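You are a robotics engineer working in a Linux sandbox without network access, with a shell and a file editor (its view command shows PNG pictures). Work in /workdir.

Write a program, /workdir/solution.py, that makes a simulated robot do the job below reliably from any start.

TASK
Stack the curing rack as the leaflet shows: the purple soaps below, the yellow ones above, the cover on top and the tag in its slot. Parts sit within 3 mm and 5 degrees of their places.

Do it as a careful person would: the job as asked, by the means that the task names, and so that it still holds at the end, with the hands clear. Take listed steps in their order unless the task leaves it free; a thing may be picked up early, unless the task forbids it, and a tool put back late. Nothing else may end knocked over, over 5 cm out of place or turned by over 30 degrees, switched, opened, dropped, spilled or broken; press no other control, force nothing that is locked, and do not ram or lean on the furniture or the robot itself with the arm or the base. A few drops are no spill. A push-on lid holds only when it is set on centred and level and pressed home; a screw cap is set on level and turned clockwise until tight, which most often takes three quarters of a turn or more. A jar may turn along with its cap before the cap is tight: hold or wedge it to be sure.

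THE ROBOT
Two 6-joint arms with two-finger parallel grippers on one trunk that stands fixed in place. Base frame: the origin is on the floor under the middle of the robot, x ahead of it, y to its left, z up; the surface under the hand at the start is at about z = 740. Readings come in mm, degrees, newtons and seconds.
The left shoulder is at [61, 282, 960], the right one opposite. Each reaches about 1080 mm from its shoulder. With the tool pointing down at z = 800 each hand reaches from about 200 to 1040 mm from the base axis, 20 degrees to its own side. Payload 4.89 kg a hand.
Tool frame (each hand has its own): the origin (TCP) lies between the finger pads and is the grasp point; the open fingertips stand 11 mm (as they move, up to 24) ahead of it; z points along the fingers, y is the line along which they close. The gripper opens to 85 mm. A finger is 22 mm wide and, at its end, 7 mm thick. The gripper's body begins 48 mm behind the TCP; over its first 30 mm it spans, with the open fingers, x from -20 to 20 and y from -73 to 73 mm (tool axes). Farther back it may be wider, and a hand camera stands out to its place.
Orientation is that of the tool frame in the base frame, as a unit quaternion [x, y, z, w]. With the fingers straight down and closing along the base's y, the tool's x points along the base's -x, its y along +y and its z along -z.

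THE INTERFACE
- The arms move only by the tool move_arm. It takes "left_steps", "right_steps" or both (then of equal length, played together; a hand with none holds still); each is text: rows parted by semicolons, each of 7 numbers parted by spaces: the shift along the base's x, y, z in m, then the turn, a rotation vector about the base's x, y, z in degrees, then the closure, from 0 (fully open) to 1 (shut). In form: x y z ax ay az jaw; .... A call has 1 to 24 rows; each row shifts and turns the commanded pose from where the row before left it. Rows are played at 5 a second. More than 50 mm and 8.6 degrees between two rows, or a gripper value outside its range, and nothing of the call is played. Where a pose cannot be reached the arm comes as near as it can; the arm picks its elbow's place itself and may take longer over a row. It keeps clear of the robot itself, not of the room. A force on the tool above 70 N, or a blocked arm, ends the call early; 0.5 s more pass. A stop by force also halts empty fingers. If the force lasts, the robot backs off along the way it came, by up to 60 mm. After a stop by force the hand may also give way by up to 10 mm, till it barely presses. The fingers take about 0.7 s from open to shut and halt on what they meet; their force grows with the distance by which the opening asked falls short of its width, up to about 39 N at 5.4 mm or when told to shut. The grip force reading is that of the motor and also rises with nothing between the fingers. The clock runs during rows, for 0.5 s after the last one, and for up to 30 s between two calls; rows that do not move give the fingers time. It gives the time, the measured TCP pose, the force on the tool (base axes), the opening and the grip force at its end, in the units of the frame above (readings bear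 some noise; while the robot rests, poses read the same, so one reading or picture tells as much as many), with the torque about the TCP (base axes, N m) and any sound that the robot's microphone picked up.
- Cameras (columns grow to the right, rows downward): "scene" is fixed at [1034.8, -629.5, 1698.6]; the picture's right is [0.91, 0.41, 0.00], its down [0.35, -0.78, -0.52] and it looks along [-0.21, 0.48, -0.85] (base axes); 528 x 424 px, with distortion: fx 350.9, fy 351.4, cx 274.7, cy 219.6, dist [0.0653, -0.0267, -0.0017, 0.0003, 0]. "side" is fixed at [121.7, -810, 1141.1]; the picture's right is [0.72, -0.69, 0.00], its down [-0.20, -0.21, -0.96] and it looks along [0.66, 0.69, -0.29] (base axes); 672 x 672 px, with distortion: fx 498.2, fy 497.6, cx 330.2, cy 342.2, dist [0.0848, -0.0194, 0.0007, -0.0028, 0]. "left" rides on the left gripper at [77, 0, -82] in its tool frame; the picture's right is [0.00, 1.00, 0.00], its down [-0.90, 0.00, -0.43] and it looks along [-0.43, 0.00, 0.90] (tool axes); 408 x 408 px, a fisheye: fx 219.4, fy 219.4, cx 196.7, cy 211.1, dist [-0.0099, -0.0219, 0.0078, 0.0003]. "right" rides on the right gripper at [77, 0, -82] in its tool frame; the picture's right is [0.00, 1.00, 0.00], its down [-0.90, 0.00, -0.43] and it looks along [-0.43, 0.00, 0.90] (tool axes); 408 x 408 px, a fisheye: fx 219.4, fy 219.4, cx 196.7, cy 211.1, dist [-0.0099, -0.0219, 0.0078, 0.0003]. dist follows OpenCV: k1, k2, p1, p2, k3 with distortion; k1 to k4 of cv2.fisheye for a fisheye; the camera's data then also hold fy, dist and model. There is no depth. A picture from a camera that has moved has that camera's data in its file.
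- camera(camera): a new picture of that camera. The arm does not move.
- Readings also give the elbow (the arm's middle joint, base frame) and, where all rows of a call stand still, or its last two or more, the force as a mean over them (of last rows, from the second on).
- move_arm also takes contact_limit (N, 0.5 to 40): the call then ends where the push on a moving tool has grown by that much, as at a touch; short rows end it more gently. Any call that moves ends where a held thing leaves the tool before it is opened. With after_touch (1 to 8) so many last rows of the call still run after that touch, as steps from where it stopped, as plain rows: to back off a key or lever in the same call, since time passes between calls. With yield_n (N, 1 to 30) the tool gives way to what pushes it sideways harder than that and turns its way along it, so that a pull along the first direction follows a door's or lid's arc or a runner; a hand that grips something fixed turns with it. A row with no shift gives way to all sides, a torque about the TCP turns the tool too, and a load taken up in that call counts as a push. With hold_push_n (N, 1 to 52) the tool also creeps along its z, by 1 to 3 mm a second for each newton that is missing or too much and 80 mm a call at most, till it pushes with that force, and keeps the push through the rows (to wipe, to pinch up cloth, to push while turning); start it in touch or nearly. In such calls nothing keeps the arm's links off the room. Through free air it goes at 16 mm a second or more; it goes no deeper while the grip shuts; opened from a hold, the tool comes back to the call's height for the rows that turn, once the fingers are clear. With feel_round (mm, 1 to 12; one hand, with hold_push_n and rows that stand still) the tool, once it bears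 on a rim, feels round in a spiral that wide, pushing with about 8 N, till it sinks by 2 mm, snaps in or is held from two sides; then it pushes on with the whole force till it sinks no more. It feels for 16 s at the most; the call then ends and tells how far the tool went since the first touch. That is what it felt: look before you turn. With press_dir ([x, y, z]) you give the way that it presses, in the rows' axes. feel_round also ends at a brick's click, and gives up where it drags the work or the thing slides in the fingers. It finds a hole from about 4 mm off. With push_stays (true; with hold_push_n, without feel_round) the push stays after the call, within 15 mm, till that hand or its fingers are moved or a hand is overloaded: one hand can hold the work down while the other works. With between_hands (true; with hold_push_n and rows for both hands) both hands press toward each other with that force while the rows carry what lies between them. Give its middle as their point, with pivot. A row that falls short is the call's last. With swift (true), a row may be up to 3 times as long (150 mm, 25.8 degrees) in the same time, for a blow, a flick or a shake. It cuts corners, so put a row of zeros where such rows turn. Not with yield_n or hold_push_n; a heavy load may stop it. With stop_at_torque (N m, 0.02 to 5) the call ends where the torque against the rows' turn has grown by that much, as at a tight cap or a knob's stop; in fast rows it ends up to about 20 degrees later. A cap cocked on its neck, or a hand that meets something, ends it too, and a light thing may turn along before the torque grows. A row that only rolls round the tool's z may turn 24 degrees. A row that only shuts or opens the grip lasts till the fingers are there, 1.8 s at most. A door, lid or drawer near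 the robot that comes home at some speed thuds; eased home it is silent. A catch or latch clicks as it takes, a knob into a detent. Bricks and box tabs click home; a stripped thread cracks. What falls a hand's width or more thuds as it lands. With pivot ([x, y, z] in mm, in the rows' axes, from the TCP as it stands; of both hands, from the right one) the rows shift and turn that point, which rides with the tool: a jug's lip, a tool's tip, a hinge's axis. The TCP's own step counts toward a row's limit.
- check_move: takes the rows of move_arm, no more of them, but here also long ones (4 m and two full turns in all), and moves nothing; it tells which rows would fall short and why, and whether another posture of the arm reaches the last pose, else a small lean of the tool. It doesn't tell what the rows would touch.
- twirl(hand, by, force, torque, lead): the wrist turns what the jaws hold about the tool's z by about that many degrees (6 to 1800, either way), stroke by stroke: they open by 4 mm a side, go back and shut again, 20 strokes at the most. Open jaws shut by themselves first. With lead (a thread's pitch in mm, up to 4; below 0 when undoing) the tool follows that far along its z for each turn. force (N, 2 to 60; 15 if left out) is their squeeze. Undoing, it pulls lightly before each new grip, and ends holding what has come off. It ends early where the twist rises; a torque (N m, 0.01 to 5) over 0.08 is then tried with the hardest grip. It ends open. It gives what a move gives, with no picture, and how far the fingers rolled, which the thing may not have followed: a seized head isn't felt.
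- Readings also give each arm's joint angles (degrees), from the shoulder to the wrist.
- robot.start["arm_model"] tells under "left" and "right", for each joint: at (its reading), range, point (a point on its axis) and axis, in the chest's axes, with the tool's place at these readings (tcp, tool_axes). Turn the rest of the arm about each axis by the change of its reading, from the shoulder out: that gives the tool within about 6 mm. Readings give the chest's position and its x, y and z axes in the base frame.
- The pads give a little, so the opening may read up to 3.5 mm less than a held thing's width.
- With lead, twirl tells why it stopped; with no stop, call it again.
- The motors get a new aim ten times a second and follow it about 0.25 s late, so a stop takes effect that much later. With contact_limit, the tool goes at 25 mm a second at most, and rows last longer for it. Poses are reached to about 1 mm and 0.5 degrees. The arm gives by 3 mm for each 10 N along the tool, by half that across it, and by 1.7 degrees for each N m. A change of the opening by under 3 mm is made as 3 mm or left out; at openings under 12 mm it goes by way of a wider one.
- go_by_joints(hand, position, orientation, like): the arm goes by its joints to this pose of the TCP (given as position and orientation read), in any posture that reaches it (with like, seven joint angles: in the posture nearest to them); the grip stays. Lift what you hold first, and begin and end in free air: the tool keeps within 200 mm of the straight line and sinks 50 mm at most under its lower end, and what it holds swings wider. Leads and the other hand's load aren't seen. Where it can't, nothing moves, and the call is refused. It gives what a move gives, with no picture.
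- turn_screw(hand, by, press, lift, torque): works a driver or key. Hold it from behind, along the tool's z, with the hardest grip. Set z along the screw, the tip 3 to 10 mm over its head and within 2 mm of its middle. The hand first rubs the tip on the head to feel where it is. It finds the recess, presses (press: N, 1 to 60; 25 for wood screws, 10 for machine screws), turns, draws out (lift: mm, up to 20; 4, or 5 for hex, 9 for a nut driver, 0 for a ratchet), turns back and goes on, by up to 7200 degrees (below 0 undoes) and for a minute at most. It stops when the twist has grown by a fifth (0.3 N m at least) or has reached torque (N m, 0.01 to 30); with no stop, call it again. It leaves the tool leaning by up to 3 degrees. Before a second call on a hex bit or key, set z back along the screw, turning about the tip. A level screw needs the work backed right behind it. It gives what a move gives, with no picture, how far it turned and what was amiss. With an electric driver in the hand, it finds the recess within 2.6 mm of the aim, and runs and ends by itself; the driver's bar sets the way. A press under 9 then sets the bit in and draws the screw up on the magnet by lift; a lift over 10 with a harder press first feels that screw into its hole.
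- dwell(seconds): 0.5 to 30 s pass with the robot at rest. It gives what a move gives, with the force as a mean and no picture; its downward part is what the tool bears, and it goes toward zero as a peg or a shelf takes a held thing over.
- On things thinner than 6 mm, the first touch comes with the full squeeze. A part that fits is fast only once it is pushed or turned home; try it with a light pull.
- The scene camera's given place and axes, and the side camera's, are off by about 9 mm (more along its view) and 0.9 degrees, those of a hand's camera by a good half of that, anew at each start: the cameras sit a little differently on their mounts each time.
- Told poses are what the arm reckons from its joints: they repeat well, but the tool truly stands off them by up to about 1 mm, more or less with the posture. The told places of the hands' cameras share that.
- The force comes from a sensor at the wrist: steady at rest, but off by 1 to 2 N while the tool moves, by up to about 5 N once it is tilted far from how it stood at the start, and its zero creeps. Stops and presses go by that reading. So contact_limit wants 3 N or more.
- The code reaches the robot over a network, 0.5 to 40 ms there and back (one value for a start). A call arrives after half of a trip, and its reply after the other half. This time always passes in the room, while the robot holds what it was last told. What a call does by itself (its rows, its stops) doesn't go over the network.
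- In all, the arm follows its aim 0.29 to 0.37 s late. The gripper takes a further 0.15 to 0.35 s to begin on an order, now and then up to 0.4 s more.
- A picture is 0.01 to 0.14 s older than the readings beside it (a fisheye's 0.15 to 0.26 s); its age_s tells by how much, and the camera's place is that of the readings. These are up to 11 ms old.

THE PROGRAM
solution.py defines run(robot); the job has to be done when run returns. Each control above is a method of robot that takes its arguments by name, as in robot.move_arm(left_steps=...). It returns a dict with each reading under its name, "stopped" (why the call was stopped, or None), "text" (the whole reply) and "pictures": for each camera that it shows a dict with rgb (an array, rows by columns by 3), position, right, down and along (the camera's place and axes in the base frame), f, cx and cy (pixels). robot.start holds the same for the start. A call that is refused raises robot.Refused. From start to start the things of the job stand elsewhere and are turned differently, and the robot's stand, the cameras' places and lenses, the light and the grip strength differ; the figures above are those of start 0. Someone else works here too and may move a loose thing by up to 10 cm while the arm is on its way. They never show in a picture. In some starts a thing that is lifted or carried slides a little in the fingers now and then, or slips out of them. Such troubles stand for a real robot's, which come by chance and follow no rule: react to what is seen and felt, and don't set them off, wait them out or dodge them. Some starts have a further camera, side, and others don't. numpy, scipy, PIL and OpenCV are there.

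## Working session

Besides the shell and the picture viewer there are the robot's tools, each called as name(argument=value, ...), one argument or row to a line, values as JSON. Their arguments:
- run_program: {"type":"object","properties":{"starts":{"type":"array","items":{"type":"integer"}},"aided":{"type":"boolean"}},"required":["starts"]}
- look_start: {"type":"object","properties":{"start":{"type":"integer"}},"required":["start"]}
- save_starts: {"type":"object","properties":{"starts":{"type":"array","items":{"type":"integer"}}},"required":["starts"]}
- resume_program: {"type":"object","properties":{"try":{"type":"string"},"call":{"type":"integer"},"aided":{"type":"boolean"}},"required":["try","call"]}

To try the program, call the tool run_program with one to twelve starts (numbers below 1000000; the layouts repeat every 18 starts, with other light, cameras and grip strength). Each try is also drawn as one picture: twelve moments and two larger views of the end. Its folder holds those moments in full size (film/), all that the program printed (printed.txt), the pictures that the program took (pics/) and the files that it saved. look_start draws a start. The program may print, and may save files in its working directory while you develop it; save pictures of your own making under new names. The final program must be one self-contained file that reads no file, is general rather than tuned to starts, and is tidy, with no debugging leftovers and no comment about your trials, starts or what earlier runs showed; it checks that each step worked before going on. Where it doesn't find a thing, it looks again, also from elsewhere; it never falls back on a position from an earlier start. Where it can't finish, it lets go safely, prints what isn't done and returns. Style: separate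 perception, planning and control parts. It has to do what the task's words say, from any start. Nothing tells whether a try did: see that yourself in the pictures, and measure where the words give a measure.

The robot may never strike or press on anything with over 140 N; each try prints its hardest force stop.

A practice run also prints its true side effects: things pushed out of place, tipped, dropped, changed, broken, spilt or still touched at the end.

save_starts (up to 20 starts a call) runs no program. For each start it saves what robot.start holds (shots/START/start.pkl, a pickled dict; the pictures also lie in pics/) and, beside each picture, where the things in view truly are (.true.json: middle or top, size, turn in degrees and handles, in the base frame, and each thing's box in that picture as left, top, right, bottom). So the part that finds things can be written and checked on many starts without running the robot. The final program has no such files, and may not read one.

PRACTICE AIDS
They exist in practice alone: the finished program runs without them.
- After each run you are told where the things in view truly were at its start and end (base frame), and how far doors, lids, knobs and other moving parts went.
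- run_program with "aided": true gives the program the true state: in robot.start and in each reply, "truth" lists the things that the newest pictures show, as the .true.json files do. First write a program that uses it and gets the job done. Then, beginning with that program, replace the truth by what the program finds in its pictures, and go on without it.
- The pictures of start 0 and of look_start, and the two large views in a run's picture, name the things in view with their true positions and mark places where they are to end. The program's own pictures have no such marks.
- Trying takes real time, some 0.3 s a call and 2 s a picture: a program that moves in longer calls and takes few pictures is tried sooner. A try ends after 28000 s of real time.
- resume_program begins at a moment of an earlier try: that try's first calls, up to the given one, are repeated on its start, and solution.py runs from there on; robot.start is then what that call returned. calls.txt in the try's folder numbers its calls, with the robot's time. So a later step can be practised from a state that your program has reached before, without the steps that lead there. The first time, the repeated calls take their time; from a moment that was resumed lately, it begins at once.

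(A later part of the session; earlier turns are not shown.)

run_program(
  starts=[20],
)

```text
start 20: the program ran to its end; ended at 5 s after 500 calls; force stops 0; side effects: none; picture: runs/024_start20/film.png
truly, at the start (base frame, mm): curing rack base middle [588.0, 474.0, 766.0], turned -45.0 degrees; fresh lavender soap middle [436.0, 576.0, 778.0], turned -42.0 degrees; rack post middle [433.0, 454.0, 795.0], turned -45.0 degrees; fresh lavender soap middle [242.0, 603.0, 762.0], turned -174.0 degrees; rack post middle [395.0, 493.0, 795.0], turned -45.0 degrees; fresh lavender soap middle [411.0, 654.0, 762.0], turned -139.0 degrees; rack post middle [356.0, 532.0, 795.0], turned -45.0 degrees; fresh lavender soap middle [309.0, 762.0, 762.0], turned 156.0 degrees; rack post middle [317.0, 571.0, 795.0], turned -45.0 degrees; fresh lemongrass soap middle [689.0, 320.0, 778.0], turned -42.0 degrees; rack post middle [567.0, 319.0, 795.0], turned -45.0 degrees; fresh lemongrass soap middle [732.0, 278.0, 778.0], turned -47.0 degrees; rack post middle [606.0, 280.0, 795.0], turned -45.0 degrees; fresh lemongrass soap middle [701.0, 117.0, 761.0], turned -135.0 degrees; rack post middle [645.0, 241.0, 795.0], turned -45.0 degrees; fresh lemongrass soap middle [839.0, 221.0, 762.0], turned -139.0 degrees
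truly, at the end (base frame, mm): curing rack base middle [588.0, 474.0, 766.0], turned -45.0 degrees; fresh lavender soap middle [436.0, 576.0, 778.0], turned -42.0 degrees; rack post middle [433.0, 454.0, 795.0], turned -45.0 degrees; fresh lavender soap middle [242.0, 603.0, 762.0], turned -174.0 degrees; rack post middle [395.0, 493.0, 795.0], turned -45.0 degrees; fresh lavender soap middle [411.0, 654.0, 762.0], turned -139.0 degrees; rack post middle [356.0, 532.0, 795.0], turned -45.0 degrees; fresh lavender soap middle [309.0, 762.0, 762.0], turned 156.0 degrees; rack post middle [317.0, 571.0, 795.0], turned -45.0 degrees; fresh lemongrass soap middle [689.0, 320.0, 778.0], turned -42.0 degrees; rack post middle [567.0, 319.0, 795.0], turned -45.0 degrees; fresh lemongrass soap middle [732.0, 278.0, 778.0], turned -47.0 degrees; rack post middle [606.0, 280.0, 795.0], turned -45.0 degrees; fresh lemongrass soap middle [701.0, 117.0, 761.0], turned -135.0 degrees; rack post middle [645.0, 241.0, 795.0], turned -45.0 degrees; fresh lemongrass soap middle [839.0, 221.0, 762.0], turned -139.0 degrees
```

```bash
cd /workdir && ls && wc -l src/*.py && cat dev/e5.py
```

```text
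dev
pics
runs
shots
solution.py
src
start0
tmp
    24 src/00_head.py
   150 src/10_geometry.py
   383 src/20_models.py
   573 src/30_perception.py
   440 src/40_planning.py
   171 src/50_control.py
   314 src/60_job.py
  2055 total


def run(robot):
    import pickle
    rng=np.random.default_rng(1); out=[]
    arms={h:Arm(robot,h) for h in HANDS}
    while len(out)<500:
        h=HANDS[len(out)%2]; a=arms[h]; k=a.kinematics; s=1 if h=='left' else -1
        ang=rng.uniform(-70,45)*s; r=rng.uniform(150,450)
        wrist=k.shoulder+turn(ang*Z)@(r,0,0); angles=np.array([rng.uniform(-55,75),rng.uniform(-60,60),rng.uniform(-160,160)])
        T=k.tool(wrist,angles,rng.uniform(770,900)); po=k.posture(T)
        if T[2,2]>-0.35 or T[0,3]<150: continue
        e=po.joints[1]-k.shoulder; bend=np.degrees(np.arccos(np.clip((e@e-k.upper_arm**2-k.forearm**2)/2/k.upper_arm/k.forearm,-1,1)))
        if bend<118: continue
        sp=Space(k,None,None); P=sp.leg(a.aim,T); P=[a.aim]+P[len(P)%12::max(1,len(P)//12)][:20]+[T]
        rows=[' '.join(f'{v:.5f}' for v in (*difference(p,q)[0]/1000,*difference(p,q)[1],0)) for p,q in zip(P,P[1:])]
        try: t=robot.check_move(**{h+'_steps':';'.join(rows)})['text']
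        except robot.Refused as ex: t='REFUSED '+str(ex)
        out.append((h,T,bend,len(rows),t))
    pickle.dump(out,open('checks.pkl','wb'))
```

```bash
cd /workdir && cat src/00_head.py src/10_geometry.py src/20_models.py
```

```text
"""Stacks the soap curing rack: tag, purple soaps, posts, tray, yellow soaps, posts, cover.

The file has five parts: geometry, models, perception, planning and control.
Lengths are in mm and angles in degrees; poses are 4 x 4 matrices in the robot's base frame.
"""
import contextlib
import copy
import functools
import itertools
from collections import namedtuple

import cv2
import numpy as np
from scipy.optimize import least_squares
from scipy.spatial.transform import Rotation

HANDS = ("left", "right")
X, Y, Z = np.eye(3)


class Trouble(Exception):
    """A step did not work."""


# ======================================================================================
# Geometry
# ======================================================================================

def turn(vector):
    """The rotation matrix of a rotation vector in degrees."""
    return cv2.Rodrigues(np.radians(np.asarray(vector, float)))[0]


def turn_of(rotation):
    """The rotation vector, in degrees, of a rotation matrix."""
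    return Rotation.from_matrix(rotation).as_rotvec(degrees=True)


def frame(position=(0, 0, 0), rotation=np.eye(3)):
    pose = np.eye(4)
    pose[:3, :3], pose[:3, 3] = rotation, position
    return pose


def inverse(pose):
    return frame(-pose[:3, :3].T @ pose[:3, 3], pose[:3, :3].T)


def apply(pose, points):
    return np.asarray(points, float) @ pose[:3, :3].T + pose[:3, 3]


def moved(pose, shift=(0, 0, 0), spin=(0, 0, 0)):
    """The pose shifted, and turned about its own origin, along the base's axes."""
    return frame(pose[:3, 3] + shift, turn(spin) @ pose[:3, :3])


def difference(pose, goal):
    """The shift and the turn that take a pose to a goal."""
    return goal[:3, 3] - pose[:3, 3], turn_of(goal[:3, :3] @ pose[:3, :3].T)


def between(start, end, share):
    shift, spin = difference(start, end)
    return moved(start, share * shift, share * spin)


def norm(vector):
    return np.linalg.norm(vector, axis=-1)


def unit(vector):
    vector = np.asarray(vector, float)
    return vector / np.maximum(norm(vector), 1e-12)[..., None]


def cross(a, b):
    """The cross product of two single vectors."""
    return np.array([a[1] * b[2] - a[2] * b[1], a[2] * b[0] - a[0] * b[2], a[0] * b[1] - a[1] * b[0]])


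def heading(vector):
    return np.degrees(np.arctan2(vector[1], vector[0]))


def tool_axes(closing, pointing):
    """The orientation of a tool that closes along one direction and points along another."""
    return np.column_stack([cross(closing, pointing), closing, pointing])


class Boxes:
    """Oriented boxes: their middles (n, 3), axes (n, 3, 3) and half sizes (n, 3)."""

    def __init__(self, middle, axes, half):
        self.middle, self.axes, self.half = middle, axes, half

    @classmethod
    def spanning(cls, spans):
        """Axis-aligned boxes from rows of x0, x1, y0, y1, z0, z1."""
        spans = np.array(spans, float).reshape(-1, 3, 2)
        return cls(spans.mean(2), np.tile(np.eye(3), (len(spans), 1, 1)), np.ptp(spans, axis=2) / 2)

    @classmethod
    def bar(cls, start, end, across, half_across, half_other):
        """One box from a point to another; `across` is square to that line."""
        start, end = np.asarray(start, float), np.asarray(end, float)
        axes = tool_axes(np.asarray(across, float), unit(end - start))
        return cls((start + end)[None] / 2, axes[None],
                   np.array([[half_other, half_across, norm(end - start) / 2]]))

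    @classmethod
    def join(cls, many):
        many = list(many) or [cls.spanning([])]
        return cls(*(np.concatenate([getattr(b, key) for b in many]) for key in ("middle", "axes", "half")))

    def __getitem__(self, which):
        return Boxes(self.middle[which], self.axes[which], self.half[which])

    def at(self, pose):
        return Boxes(apply(pose, self.middle), pose[:3, :3] @ self.axes, self.half)

    def grown(self, by):
        return Boxes(self.middle, self.axes, self.half + by)

    def corners(self):
        signs = np.array(list(itertools.product((-1, 1), repeat=3)))
        local = signs * self.half[:, None]
        return (self.middle[:, None] + np.einsum("nij,nkj->nki", self.axes, local)).reshape(-1, 3)

    def gap(self, other, enough=40.0):
        """The least separation from other boxes, up to `enough`; below zero where they overlap."""
        reach, other_reach = (np.einsum("nij,nj->ni", np.abs(b.axes), b.half) for b in (self, other))
        apart = np.abs(self.middle[:, None] - other.middle) - reach[:, None] - other_reach
        i, j = np.nonzero(apart.max(2) < enough)
        if not len(i):
            return enough
        a, b = self.axes[i].transpose(0, 2, 1), other.axes[j].transpose(0, 2, 1)
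        crossed = np.cross(a[:, :, None], b[:, None]).reshape(-1, 9, 3)
        ways = np.concatenate([a, b, unit(crossed) * (norm(crossed) > 1e-3)[..., None]], 1)
        spans = sum((np.abs(ways @ axes.transpose(0, 2, 1)) * half[:, None]).sum(2)
                    for axes, half in ((a, self.half[i]), (b, other.half[j])))
        gaps = np.abs(ways @ (other.middle[j] - self.middle[i])[..., None])[..., 0] - spans
        return min(enough, np.where(spans > 0, gaps, -np.inf).max(1).min())

    def cast(self, origin, rays, round_):
        """Distance, box and normal of the first hit of each ray; `round_` boxes are rods along z."""
        depth, which, normal = np.full(len(rays), np.inf), np.full(len(rays), -1), np.zeros((len(rays), 3))
        offset = self.middle - origin
        along = rays @ offset.T
        radius = norm(self.half)
        r, b = np.nonzero(((offset ** 2).sum(1) - along ** 2 < radius ** 2) & (along > -radius))
        if not len(r):
            return depth, which, normal
        start = -np.einsum("nji,nj->ni", self.axes, offset)[b]
        way = np.einsum("nji,nj->ni", self.axes[b], rays[r])
        way[np.abs(way) < 1e-9] = 1e-9
        centre, extent = -start / way, self.half[b] / np.abs(way)
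        rod = round_[b]
        flat = (way[rod, :2] ** 2).sum(1)
        nearest = -(start[rod, :2] * way[rod, :2]).sum(1) / flat
        inside = self.half[b][rod, 0] ** 2 - ((start[rod, :2] + nearest[:, None] * way[rod, :2]) ** 2).sum(1)
        centre[rod, :2] = nearest[:, None]
        extent[rod, :2] = np.where(inside > 0, np.sqrt(np.abs(inside) / flat), -1.0)[:, None]
        enter, face = (centre - extent).max(1), (centre - extent).argmax(1)
        hits = np.nonzero((enter < (centre + extent).min(1)) & (enter > 0))[0]
        hits = hits[np.argsort(-enter[hits])]
        local = -np.eye(3)[face[hits]] * np.sign(way[hits])
        side = rod[hits] & (face[hits] < 2)
        local[side] = unit((start[hits] + enter[hits, None] * way[hits])[side] * (1, 1, 0))
        depth[r[hits]], which[r[hits]] = enter[hits], b[hits]
        normal[r[hits]] = np.einsum("nij,nj->ni", self.axes[b[hits]], local)
        return depth, which, normal


# ======================================================================================
# Models: the parts of the kit, the gripper and the arm
# ======================================================================================

RED, TEAL, PURPLE, YELLOW, GREEN, WOOD, CLOTH, DARK = range(8)

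BENCH_HEIGHT = 740.0
MAT_THICKNESS = 9.0
MAT_HALF = (170.0, 430.0)
HOLES = [(x, y) for x in (54.0, -54.0) for y in (118.0, -118.0)]
BAYS = (-72.3, -24.1, 24.1, 72.3)
DECK_THICKNESS, BAY_DEPTH = 24.0, 12.0
SLOT_X, SLOT_FLOOR, SLOT_DEPTH = -60.2, 16.0, 14.0
POST_BODY, PIN_LENGTH = 70.0, 11.0
HALF_TURNS = [frame(rotation=turn(180 * axis)) for axis in (X, Y, Z)]


def span(x, y, z):
    """The span of a box; a single number stands for that much to either side."""
    return [edge for side in (x, y, z) for edge in (sorted(side) if np.ndim(side) else (-side, side))]


class Shape:
    """How a kind of part is made, which poses of it look alike, and how it can rest."""

    def __init__(self, name, pieces, hull, alike=(), stances=(np.eye(3),), rounding=0.0):
        self.name, self.rounding = name, rounding
        self.boxes = Boxes.spanning([piece[1] for piece in pieces])
        self.colours = np.array([piece[0] for piece in pieces])
        self.round = np.array([len(piece) > 2 for piece in pieces])
        self.hull = Boxes.spanning(hull)
        self.alike = [np.eye(4), *alike]
        self.stances = [frame(-apply(frame(rotation=r), self.hull.corners())[:, 2].min() * Z, r)
                        for r in stances]
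        self.size = np.ptp(self.hull.corners(), axis=0)
        self.edges = self._edges()
        self.key = self.colours.min()
        self.inside, self.beside = self._marks()

    def _marks(self):
        """Points just inside the pieces of the part's tell-tale colour, and points just beside them."""
        boxes, rods = self.boxes[self.colours == self.key], self.round[self.colours == self.key]
        corners = boxes.grown(9).corners()
        points = np.random.default_rng(0).uniform(corners.min(0), corners.max(0), (20000, 3))
        offsets = np.abs(points[:, None] - boxes.middle)
        offsets[:, rods, 0] = norm(offsets[:, rods, :2])
        outside = (offsets - boxes.half).max(2).min(1)
        return points[(outside > -6) & (outside < -0.5)][:200], points[(outside > 3.5) & (outside < 9)][:200]

    def _edges(self):
        """Points on the edges, each with the edge's direction: an array (n, 2, 3)."""
        found = []
        step = 2.0 if self.size.max() < 100 else 4.0
        for middle, half, is_rod in zip(self.boxes.middle, self.boxes.half, self.round):
            if is_rod:
                for angle in np.radians(np.arange(0, 360, 15)):
                    out = np.array([np.cos(angle), np.sin(angle), 0.0])
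                    found += [(middle + half[0] * out + end * half[2] * Z, np.cross(Z, out))
                              for end in ((1, -1) if half[2] > 1 else (1,))]
                continue
            for axis, first, second in itertools.product(range(3), (-1, 1), (-1, 1)):
                count = int((2 * half[axis] - 2) / step)
                for along in (np.arange(count) - (count - 1) / 2) * step / half[axis]:
                    found.append((middle + half * np.roll((along, first, second), axis), np.eye(3)[axis]))
        return np.array(found)

    def outline(self, eye):
        """The edges, and the sides of the rods, as seen from a point in the part's own frame."""
        found = [self.edges]
        for middle, half in zip(self.boxes.middle[self.round], self.boxes.half[self.round]):
            towards = (eye - middle) * (1, 1, 0)
            if half[2] > 1 and norm(towards) > half[0]:
                heights = np.arange(1.5 - half[2], half[2] - 1, 2.0)[:, None] * Z
                for side in (-1, 1):
                    out = turn(side * np.degrees(np.arccos(half[0] / norm(towards))) * Z) @ unit(towards)
                    points = middle + half[0] * out + heights
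                    found.append(np.stack([points, np.tile(Z, (len(points), 1))], 1))
        return np.concatenate(found)

    def rounded(self, outline, eye):
        """Where the points of an outline appear, for a single block whose edges are rounded."""
        points = outline[:, 0]
        if not self.rounding:
            return points
        outward = np.sign(points) * (1 - outline[:, 1])
        facing = outward * (eye - points)
        crease = (facing >= 0).all(1, keepdims=True)
        weights = np.where(crease, 1.0, np.abs(facing).sum(1, keepdims=True) - np.abs(facing))
        return points + self.rounding * (unit(outward * weights) - outward)


def end_bars(foot):
    top = foot + DECK_THICKNESS
    bars = [(WOOD, span(67, (106 * s, 130 * s), (foot, top))) for s in (-1, 1)]
    return bars + [(DARK, span((x - 5.5, x + 5.5), (y - 5.5, y + 5.5), (top - 0.1, top + 0.02)), "rod")
                   for x, y in HOLES]


def deck(foot):
    """The pieces and the hull of a frame with four bays, its underside at that height."""
    pieces, hull = end_bars(foot), []
    for s in (-1, 1):
        pieces += [(WOOD, span((43.5 * s, 51.5 * s), 106, (foot, foot + 21))),
                   (WOOD, span((26 * s, 43.5 * s), 106, (foot, foot + BAY_DEPTH)))]
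        pieces += [(RED, span((26 * s, 43.5 * s), (y - 9.5, y + 9.5), (foot + BAY_DEPTH, foot + 20)))
                   for y in 48.2 * np.arange(-2, 3)]
        hull += [span(67, (106 * s, 130 * s), (0, foot + DECK_THICKNESS)),
                 span((26 * s, 51.5 * s), 106, (foot, foot + 21))]
    return pieces, hull


def base_shape():
    pieces, hull = deck(10)
    pieces += [(RED, span(67, (106 * s, 130 * s), (0, 10))) for s in (-1, 1)]
    pieces += [(RED, span(x, 44.8, (10, 30))) for x in ((-68.8, SLOT_X - 2.5), (SLOT_X + 2.5, -51.5))]
    pieces += [(RED, span((SLOT_X - 2.5, SLOT_X + 2.5), (38.2 * s, 44.8 * s), (10, 30))) for s in (-1, 1)]
    pieces += [(DARK, span((SLOT_X - 2.5, SLOT_X + 2.5), 38.2, (10, SLOT_FLOOR)))]
    return Shape("base", pieces, hull + [span((-69, -51), 45, (10, 30))])


def cover_shape():
    handle = span(9, 39.5, (26, 49.5))
    pieces = end_bars(0) + [(WOOD, span((54 * s, 67 * s), 106, (10, 24))) for s in (-1, 1)]
    pieces += [(CLOTH, span(54, 106, (22.5, 23.5))), (RED, span(9.5, 106.5, (23.5, 26))), (RED, handle)]
    return Shape("cover", pieces, [span(67, 130, (0, 26)), handle], HALF_TURNS[2:])


def soap_shape(name, colour):
    return Shape(name, [(colour, span(40, 13, 29))], [span(40, 13, 29)], HALF_TURNS,
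                 [np.eye(3), turn(90 * X), turn(90 * Y)], rounding=2.5)


def post_shape():
    end = POST_BODY / 2
    body = span(10, 10, end)
    pins = [span(5, 5, (end * s, (end + PIN_LENGTH) * s)) for s in (-1, 1)]
    seen = [body] + [span(5, 5, (end * s, (end + PIN_LENGTH - 2) * s)) for s in (-1, 1)]
    return Shape("post", [(RED, piece, "rod") for piece in seen], [body] + pins, HALF_TURNS[:1],
                 [np.eye(3), turn(90 * Y)])


def plain_shape(name, colour, box, *more):
    return Shape(name, [(colour, box)], [box], *more)


BASE = base_shape()
TRAY = Shape("tray", *deck(0), HALF_TURNS[2:])
COVER = cover_shape()
POST = post_shape()
PURPLE_SOAP, YELLOW_SOAP = soap_shape("purple soap", PURPLE), soap_shape("yellow soap", YELLOW)
TAG = plain_shape("tag", TEAL, span(1, 37.5, 20), (), [np.eye(3), turn(90 * Y)])
MAT = plain_shape("mat", GREEN, span(*MAT_HALF, (-MAT_THICKNESS, 0)))
TAG_HOLDER = plain_shape("tag holder", WOOD, span(6, 42, (-20, -10)))
POST_HOLDER = Shape("post holder", [(WOOD, span(13, 13, (-46, -36)), "rod")], [span(13, 13, (-46, -36))])
HOLDERS, HOLDER_DEPTH = {POST: POST_HOLDER, TAG: TAG_HOLDER}, 11.0
DECKS, SOAPS = (BASE, TRAY, COVER), (PURPLE_SOAP, YELLOW_SOAP)
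KIT = {BASE: 1, TRAY: 1, COVER: 1, PURPLE_SOAP: 4, YELLOW_SOAP: 4, POST: 8, TAG: 1}


# The furniture, against the mat: the bench, the shelves at its left end, the board above its back,
# and the room in which the leaflet stands.
BENCH_TOP = Boxes.spanning([span((-212, 700), 625, (-60, -MAT_THICKNESS))])
FURNITURE = Boxes.spanning([span((-600, 800), (640, 1000), (-750, 1500)), span((290, 800), 900, (570, 700))])
LEAFLET = Boxes.spanning([span((0, 200), 290, (0, 300))]).at(frame((215, 0, -MAT_THICKNESS), turn(22 * Y)))

Seat = namedtuple("Seat", "name shape deck place depth")


def level(name, deck_shape, foot, soap, lid):
    """The steps that fill one deck: four soaps, four posts and the deck that goes onto them."""
    top = foot + DECK_THICKNESS
    return [[Seat(f"{soap.name} {n + 1}", soap, deck_shape, (0, y, foot + BAY_DEPTH + soap.size[2] / 2), BAY_DEPTH)
             for n, y in enumerate(BAYS)],
            [Seat(f"{name} post {n + 1}", POST, deck_shape, (x, y, top + POST_BODY / 2), PIN_LENGTH)
             for n, (x, y) in enumerate(HOLES)],
            [Seat(lid.name, lid, deck_shape, (0, 0, top + POST_BODY), PIN_LENGTH)]]


STEPS = [[Seat("tag", TAG, BASE, (SLOT_X, 0, SLOT_FLOOR + TAG.size[2] / 2), SLOT_DEPTH)],
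         *level("lower", BASE, 10, PURPLE_SOAP, TRAY), *level("upper", TRAY, 0, YELLOW_SOAP, COVER)]


class Part:
    """One thing on the bench, where it is believed to be."""

    def __init__(self, shape, pose):
        self.shape, self.pose = shape, pose

    @property
    def position(self):
        return self.pose[:3, 3]

    @property
    def top(self):
        return self.hull().corners()[:, 2].max()

    def hull(self):
        return self.shape.hull.at(self.pose)


class Bench:
    """What is believed to be on the bench: the mat, the kit's parts and the stands they came in."""

    def __init__(self, mat_pose):
        self.mat = Part(MAT, mat_pose)
        self.parts, self.stands = [], []
        self.seated = {}

    def all(self, shape):
        return [part for part in self.parts if part.shape is shape]

    @property
    def base(self):
        return next(iter(self.all(BASE)), None)

    def loose(self, *shapes):
        """The parts of these kinds, or of any kind, that don't belong to the rack yet."""
        rack = self.rack()
        return [part for part in self.parts if part.shape in (shapes or KIT) and part not in rack]

    def lacking(self):
        """How many parts of each kind have not been found."""
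        return {shape: count - len(self.all(shape)) for shape, count in KIT.items() if len(self.all(shape)) < count}

    def waiting(self):
        """The empty seats of the first step that isn't done."""
        empty = ([seat for seat in seats if seat not in self.seated] for seats in STEPS)
        return next((seats for seats in empty if seats), [])

    def open_seats(self):
        """The filled seats that nothing has been stacked over."""
        return [seat for seat in self.seated if self.deck_of(seat) is self.top_deck()]

    def deck_of(self, seat):
        return self.all(seat.deck)[0]

    def place_of(self, seat):
        return self.deck_of(seat).pose @ frame(seat.place)

    def rack(self):
        """The base and all that has been put onto it."""
        return self.all(BASE) + list(self.seated.values())

    def top_deck(self):
        return max((part for part in self.rack() if part.shape in DECKS), key=lambda part: part.position[2])

    def forget(self, part):
        self.parts.remove(part)
        self.seated = {seat: other for seat, other in self.seated.items() if other is not part}

    def clutter(self):
        """The loose parts that lie on a deck or lean over it."""
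        def over(part, deck_):
            column = Boxes.spanning([span(51, 128, (12, 150))]).at(deck_.pose)
            return part is not deck_ and part.hull().gap(column, 1.0) < -1.0

        decks = [part for part in self.parts if part.shape in DECKS]
        return [part for part in self.loose() if any(over(part, deck_) for deck_ in decks)]

    def safe_height(self):
        """A height above all that someone could have pushed into the way."""
        return max([self.mat.position[2] + 50] + [part.top for part in self.loose(*DECKS, *SOAPS)]) + 12

    def shift(self, part, pose):
        """Corrects a part's pose; the whole rack goes with one of its decks."""
        together = self.rack() if part.shape in DECKS and part in self.rack() else [part]
        change = frame(pose[:3, 3], turn(difference(part.pose, pose)[1])) @ frame(-part.position)
        for member in together:
            member.pose = change @ member.pose

    def things(self, without=()):
        return [part for part in self.parts + self.stands if part not in without]

    def obstacles(self, without=()):
        """Boxes round everything that a hand must not touch; the mat and the bench come first."""
        fixed = Boxes.join([self.mat.shape.hull.grown((4, 4, 0)), BENCH_TOP, FURNITURE, LEAFLET])
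        return Boxes.join([fixed.at(self.mat.pose), *(part.hull() for part in self.things(without))])


FULL_OPENING = 85.3


def fingertip(opening):
    """How far the fingertips stand ahead of the TCP; they swing forward as they close."""
    return np.sqrt(57.5 ** 2 - (opening / 2 - 5.65) ** 2) - 33.0


@functools.lru_cache(maxsize=None)
def fingers(opening):
    """The fingers and their links, in the tool frame; the two pads come first."""
    half, tip = opening / 2, fingertip(opening)
    pads = [span(11, (half * s, (half + 7.5) * s), (tip - 38, tip)) for s in (-1, 1)]
    joints = [span(13.5, ((half + 1) * s, (half + out) * s), (tip - back, tip - front))
              for s in (-1, 1) for out, front, back in ((15, 30, 50), (31, 42, 58))]
    links = []
    for s in (-1, 1):
        knuckle, elbow = (0, (half + 7.5) * s, tip - 44.5), (0, (half + 25.5) * s, tip - 51)
        crank = (0, (62.3 - (42.65 - half) ** 2 / 330) * s, -80 + (42.65 - half) * 0.5)
        links += [Boxes.bar((0, 13.2 * s, -77.5), knuckle, X, 19.5, 6.5), Boxes.bar(crank, elbow, X, 19.5, 8),
                  Boxes.bar((0, 30 * s, -83.5), crank, X, 14, 10)]
    return Boxes.join([Boxes.spanning(pads + joints), *links])


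PALM = Boxes.spanning([span(20, 42, (-85, -63)), span(38, 42, (-150, -78))])
CAMERA_ON_TOOL = frame((77, 0, -82), turn(-25.4 * Y) @ turn(90 * Z))
HAND_CAMERA = Boxes.join([Boxes.spanning([span(24, 24, (-28, 4))]).at(CAMERA_ON_TOOL),
                          Boxes.spanning([span((38, 90), 14, (-135, -100))])])


@functools.lru_cache(maxsize=None)
def gripper(*openings):
    """The room that the hand takes at these openings, with a margin round its body and its camera."""
    return Boxes.join([*map(fingers, openings), PALM.grown(3), HAND_CAMERA.grown(4)])


POINTING_DOWN = np.diag([-1.0, 1.0, -1.0])
Posture = namedtuple("Posture", "wrist angles ease joints")


class Kinematics:
    """One arm, elbow up. Its wrist angles are pitch, lean and roll against the arm's own plane."""

    LEAST_BEND, MOST_BEND = 12.0, 135.0
    LOWEST_ANGLES, HIGHEST_ANGLES = (-55.0, -62.0, -162.0), (95.0, 62.0, 162.0)

    def __init__(self, model, chest):
        points, axes = apply(chest, model["point"]), np.array(model["axis"]) @ chest[:3, :3].T
        tcp, pointing = apply(chest, model["tcp"]), chest[:3, :3] @ np.array(model["tool_axes"])[:, 2]
        across = axes[1]
        self.shoulder = points[0]
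        self.upper_arm = norm(np.cross(points[3] - points[1], across))
        self.forearm = norm(np.cross(points[4] - points[3], across))
        self.tool_length = (tcp - points[5]) @ pointing
        wrist = tcp - self.tool_length * pointing
        self.offset = (wrist - self.shoulder) @ across
        self.wrist_length = norm(np.cross(wrist - points[4], across))

    def _plane(self, wrist):
        """The turn of the arm's plane about the vertical, for a place of the wrist."""
        out = wrist - self.shoulder
        return turn((heading(out) - np.degrees(np.arcsin(np.clip(self.offset / norm(out[:2]), -1, 1)))) * Z)

    def posture(self, tool):
        """The arm's posture for a pose of the tool; its ease is how far it stays from its limits."""
        wrist = tool[:3, 3] - self.tool_length * tool[:3, 2]
        plane = self._plane(wrist)
        own = plane.T @ tool[:3, :3] @ POINTING_DOWN
        angles = np.degrees([-np.arctan2(own[0, 2], own[2, 2]), -np.arcsin(np.clip(own[1, 2], -1, 1)),
                             np.arctan2(own[1, 0], own[1, 1])])
        across, outward = plane[:, 1], unit(plane @ (own[2, 2], 0, -own[0, 2]))
        knuckle = wrist - self.wrist_length * outward
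        end = knuckle - self.offset * across
        reach = norm(end - self.shoulder)
        cosine = (reach ** 2 - self.upper_arm ** 2 - self.forearm ** 2) / (2 * self.upper_arm * self.forearm)
        bend = np.degrees(np.arccos(np.clip(cosine, -1, 1)))
        rise = np.degrees(np.arcsin(np.clip(self.forearm * np.sin(np.radians(bend)) / reach, -1, 1)))
        elbow = self.shoulder + self.upper_arm * turn(-rise * across) @ unit(end - self.shoulder)
        ease = min(0.55 * (bend - self.LEAST_BEND), self.MOST_BEND - bend,
                   *(angles - self.LOWEST_ANGLES), *(self.HIGHEST_ANGLES - angles))
        return Posture(wrist, angles, ease, (elbow, end, knuckle, across, outward))

    def links(self, tool, posture):
        """Boxes round the arm's links."""
        elbow, end, knuckle, across, outward = posture.joints
        inward = np.sign(self.offset) * across
        bars = [(tool[:3, 3] - 150 * tool[:3, 2], posture.wrist - 62 * tool[:3, 2], outward, 44, 44),
                (knuckle - 62 * outward, posture.wrist, across, 44, 44),
                (end - 55 * inward, knuckle, outward, 46, 46),
                (elbow, end, across, 55, 50),
                (self.shoulder + 138 * inward, elbow + 138 * inward, across, 70, 60)]
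        return Boxes.join(Boxes.bar(*bar) for bar in bars)

    def body(self, tool, opening=FULL_OPENING):
        """Boxes round the arm and its hand, with the berth that the other arm has to give them."""
        return Boxes.join([self.links(tool, self.posture(tool)), gripper(round(opening)).at(tool)]).grown(15)

    def tool(self, wrist, angles, height):
        """The pose of the tool with the wrist over a place and the TCP at a height."""
        pitch, lean, roll = angles
        axes = self._plane(wrist) @ turn(-pitch * Y) @ turn(lean * X) @ turn(roll * Z) @ POINTING_DOWN
        return frame((*(wrist + self.tool_length * axes[:, 2])[:2], height), axes)
```

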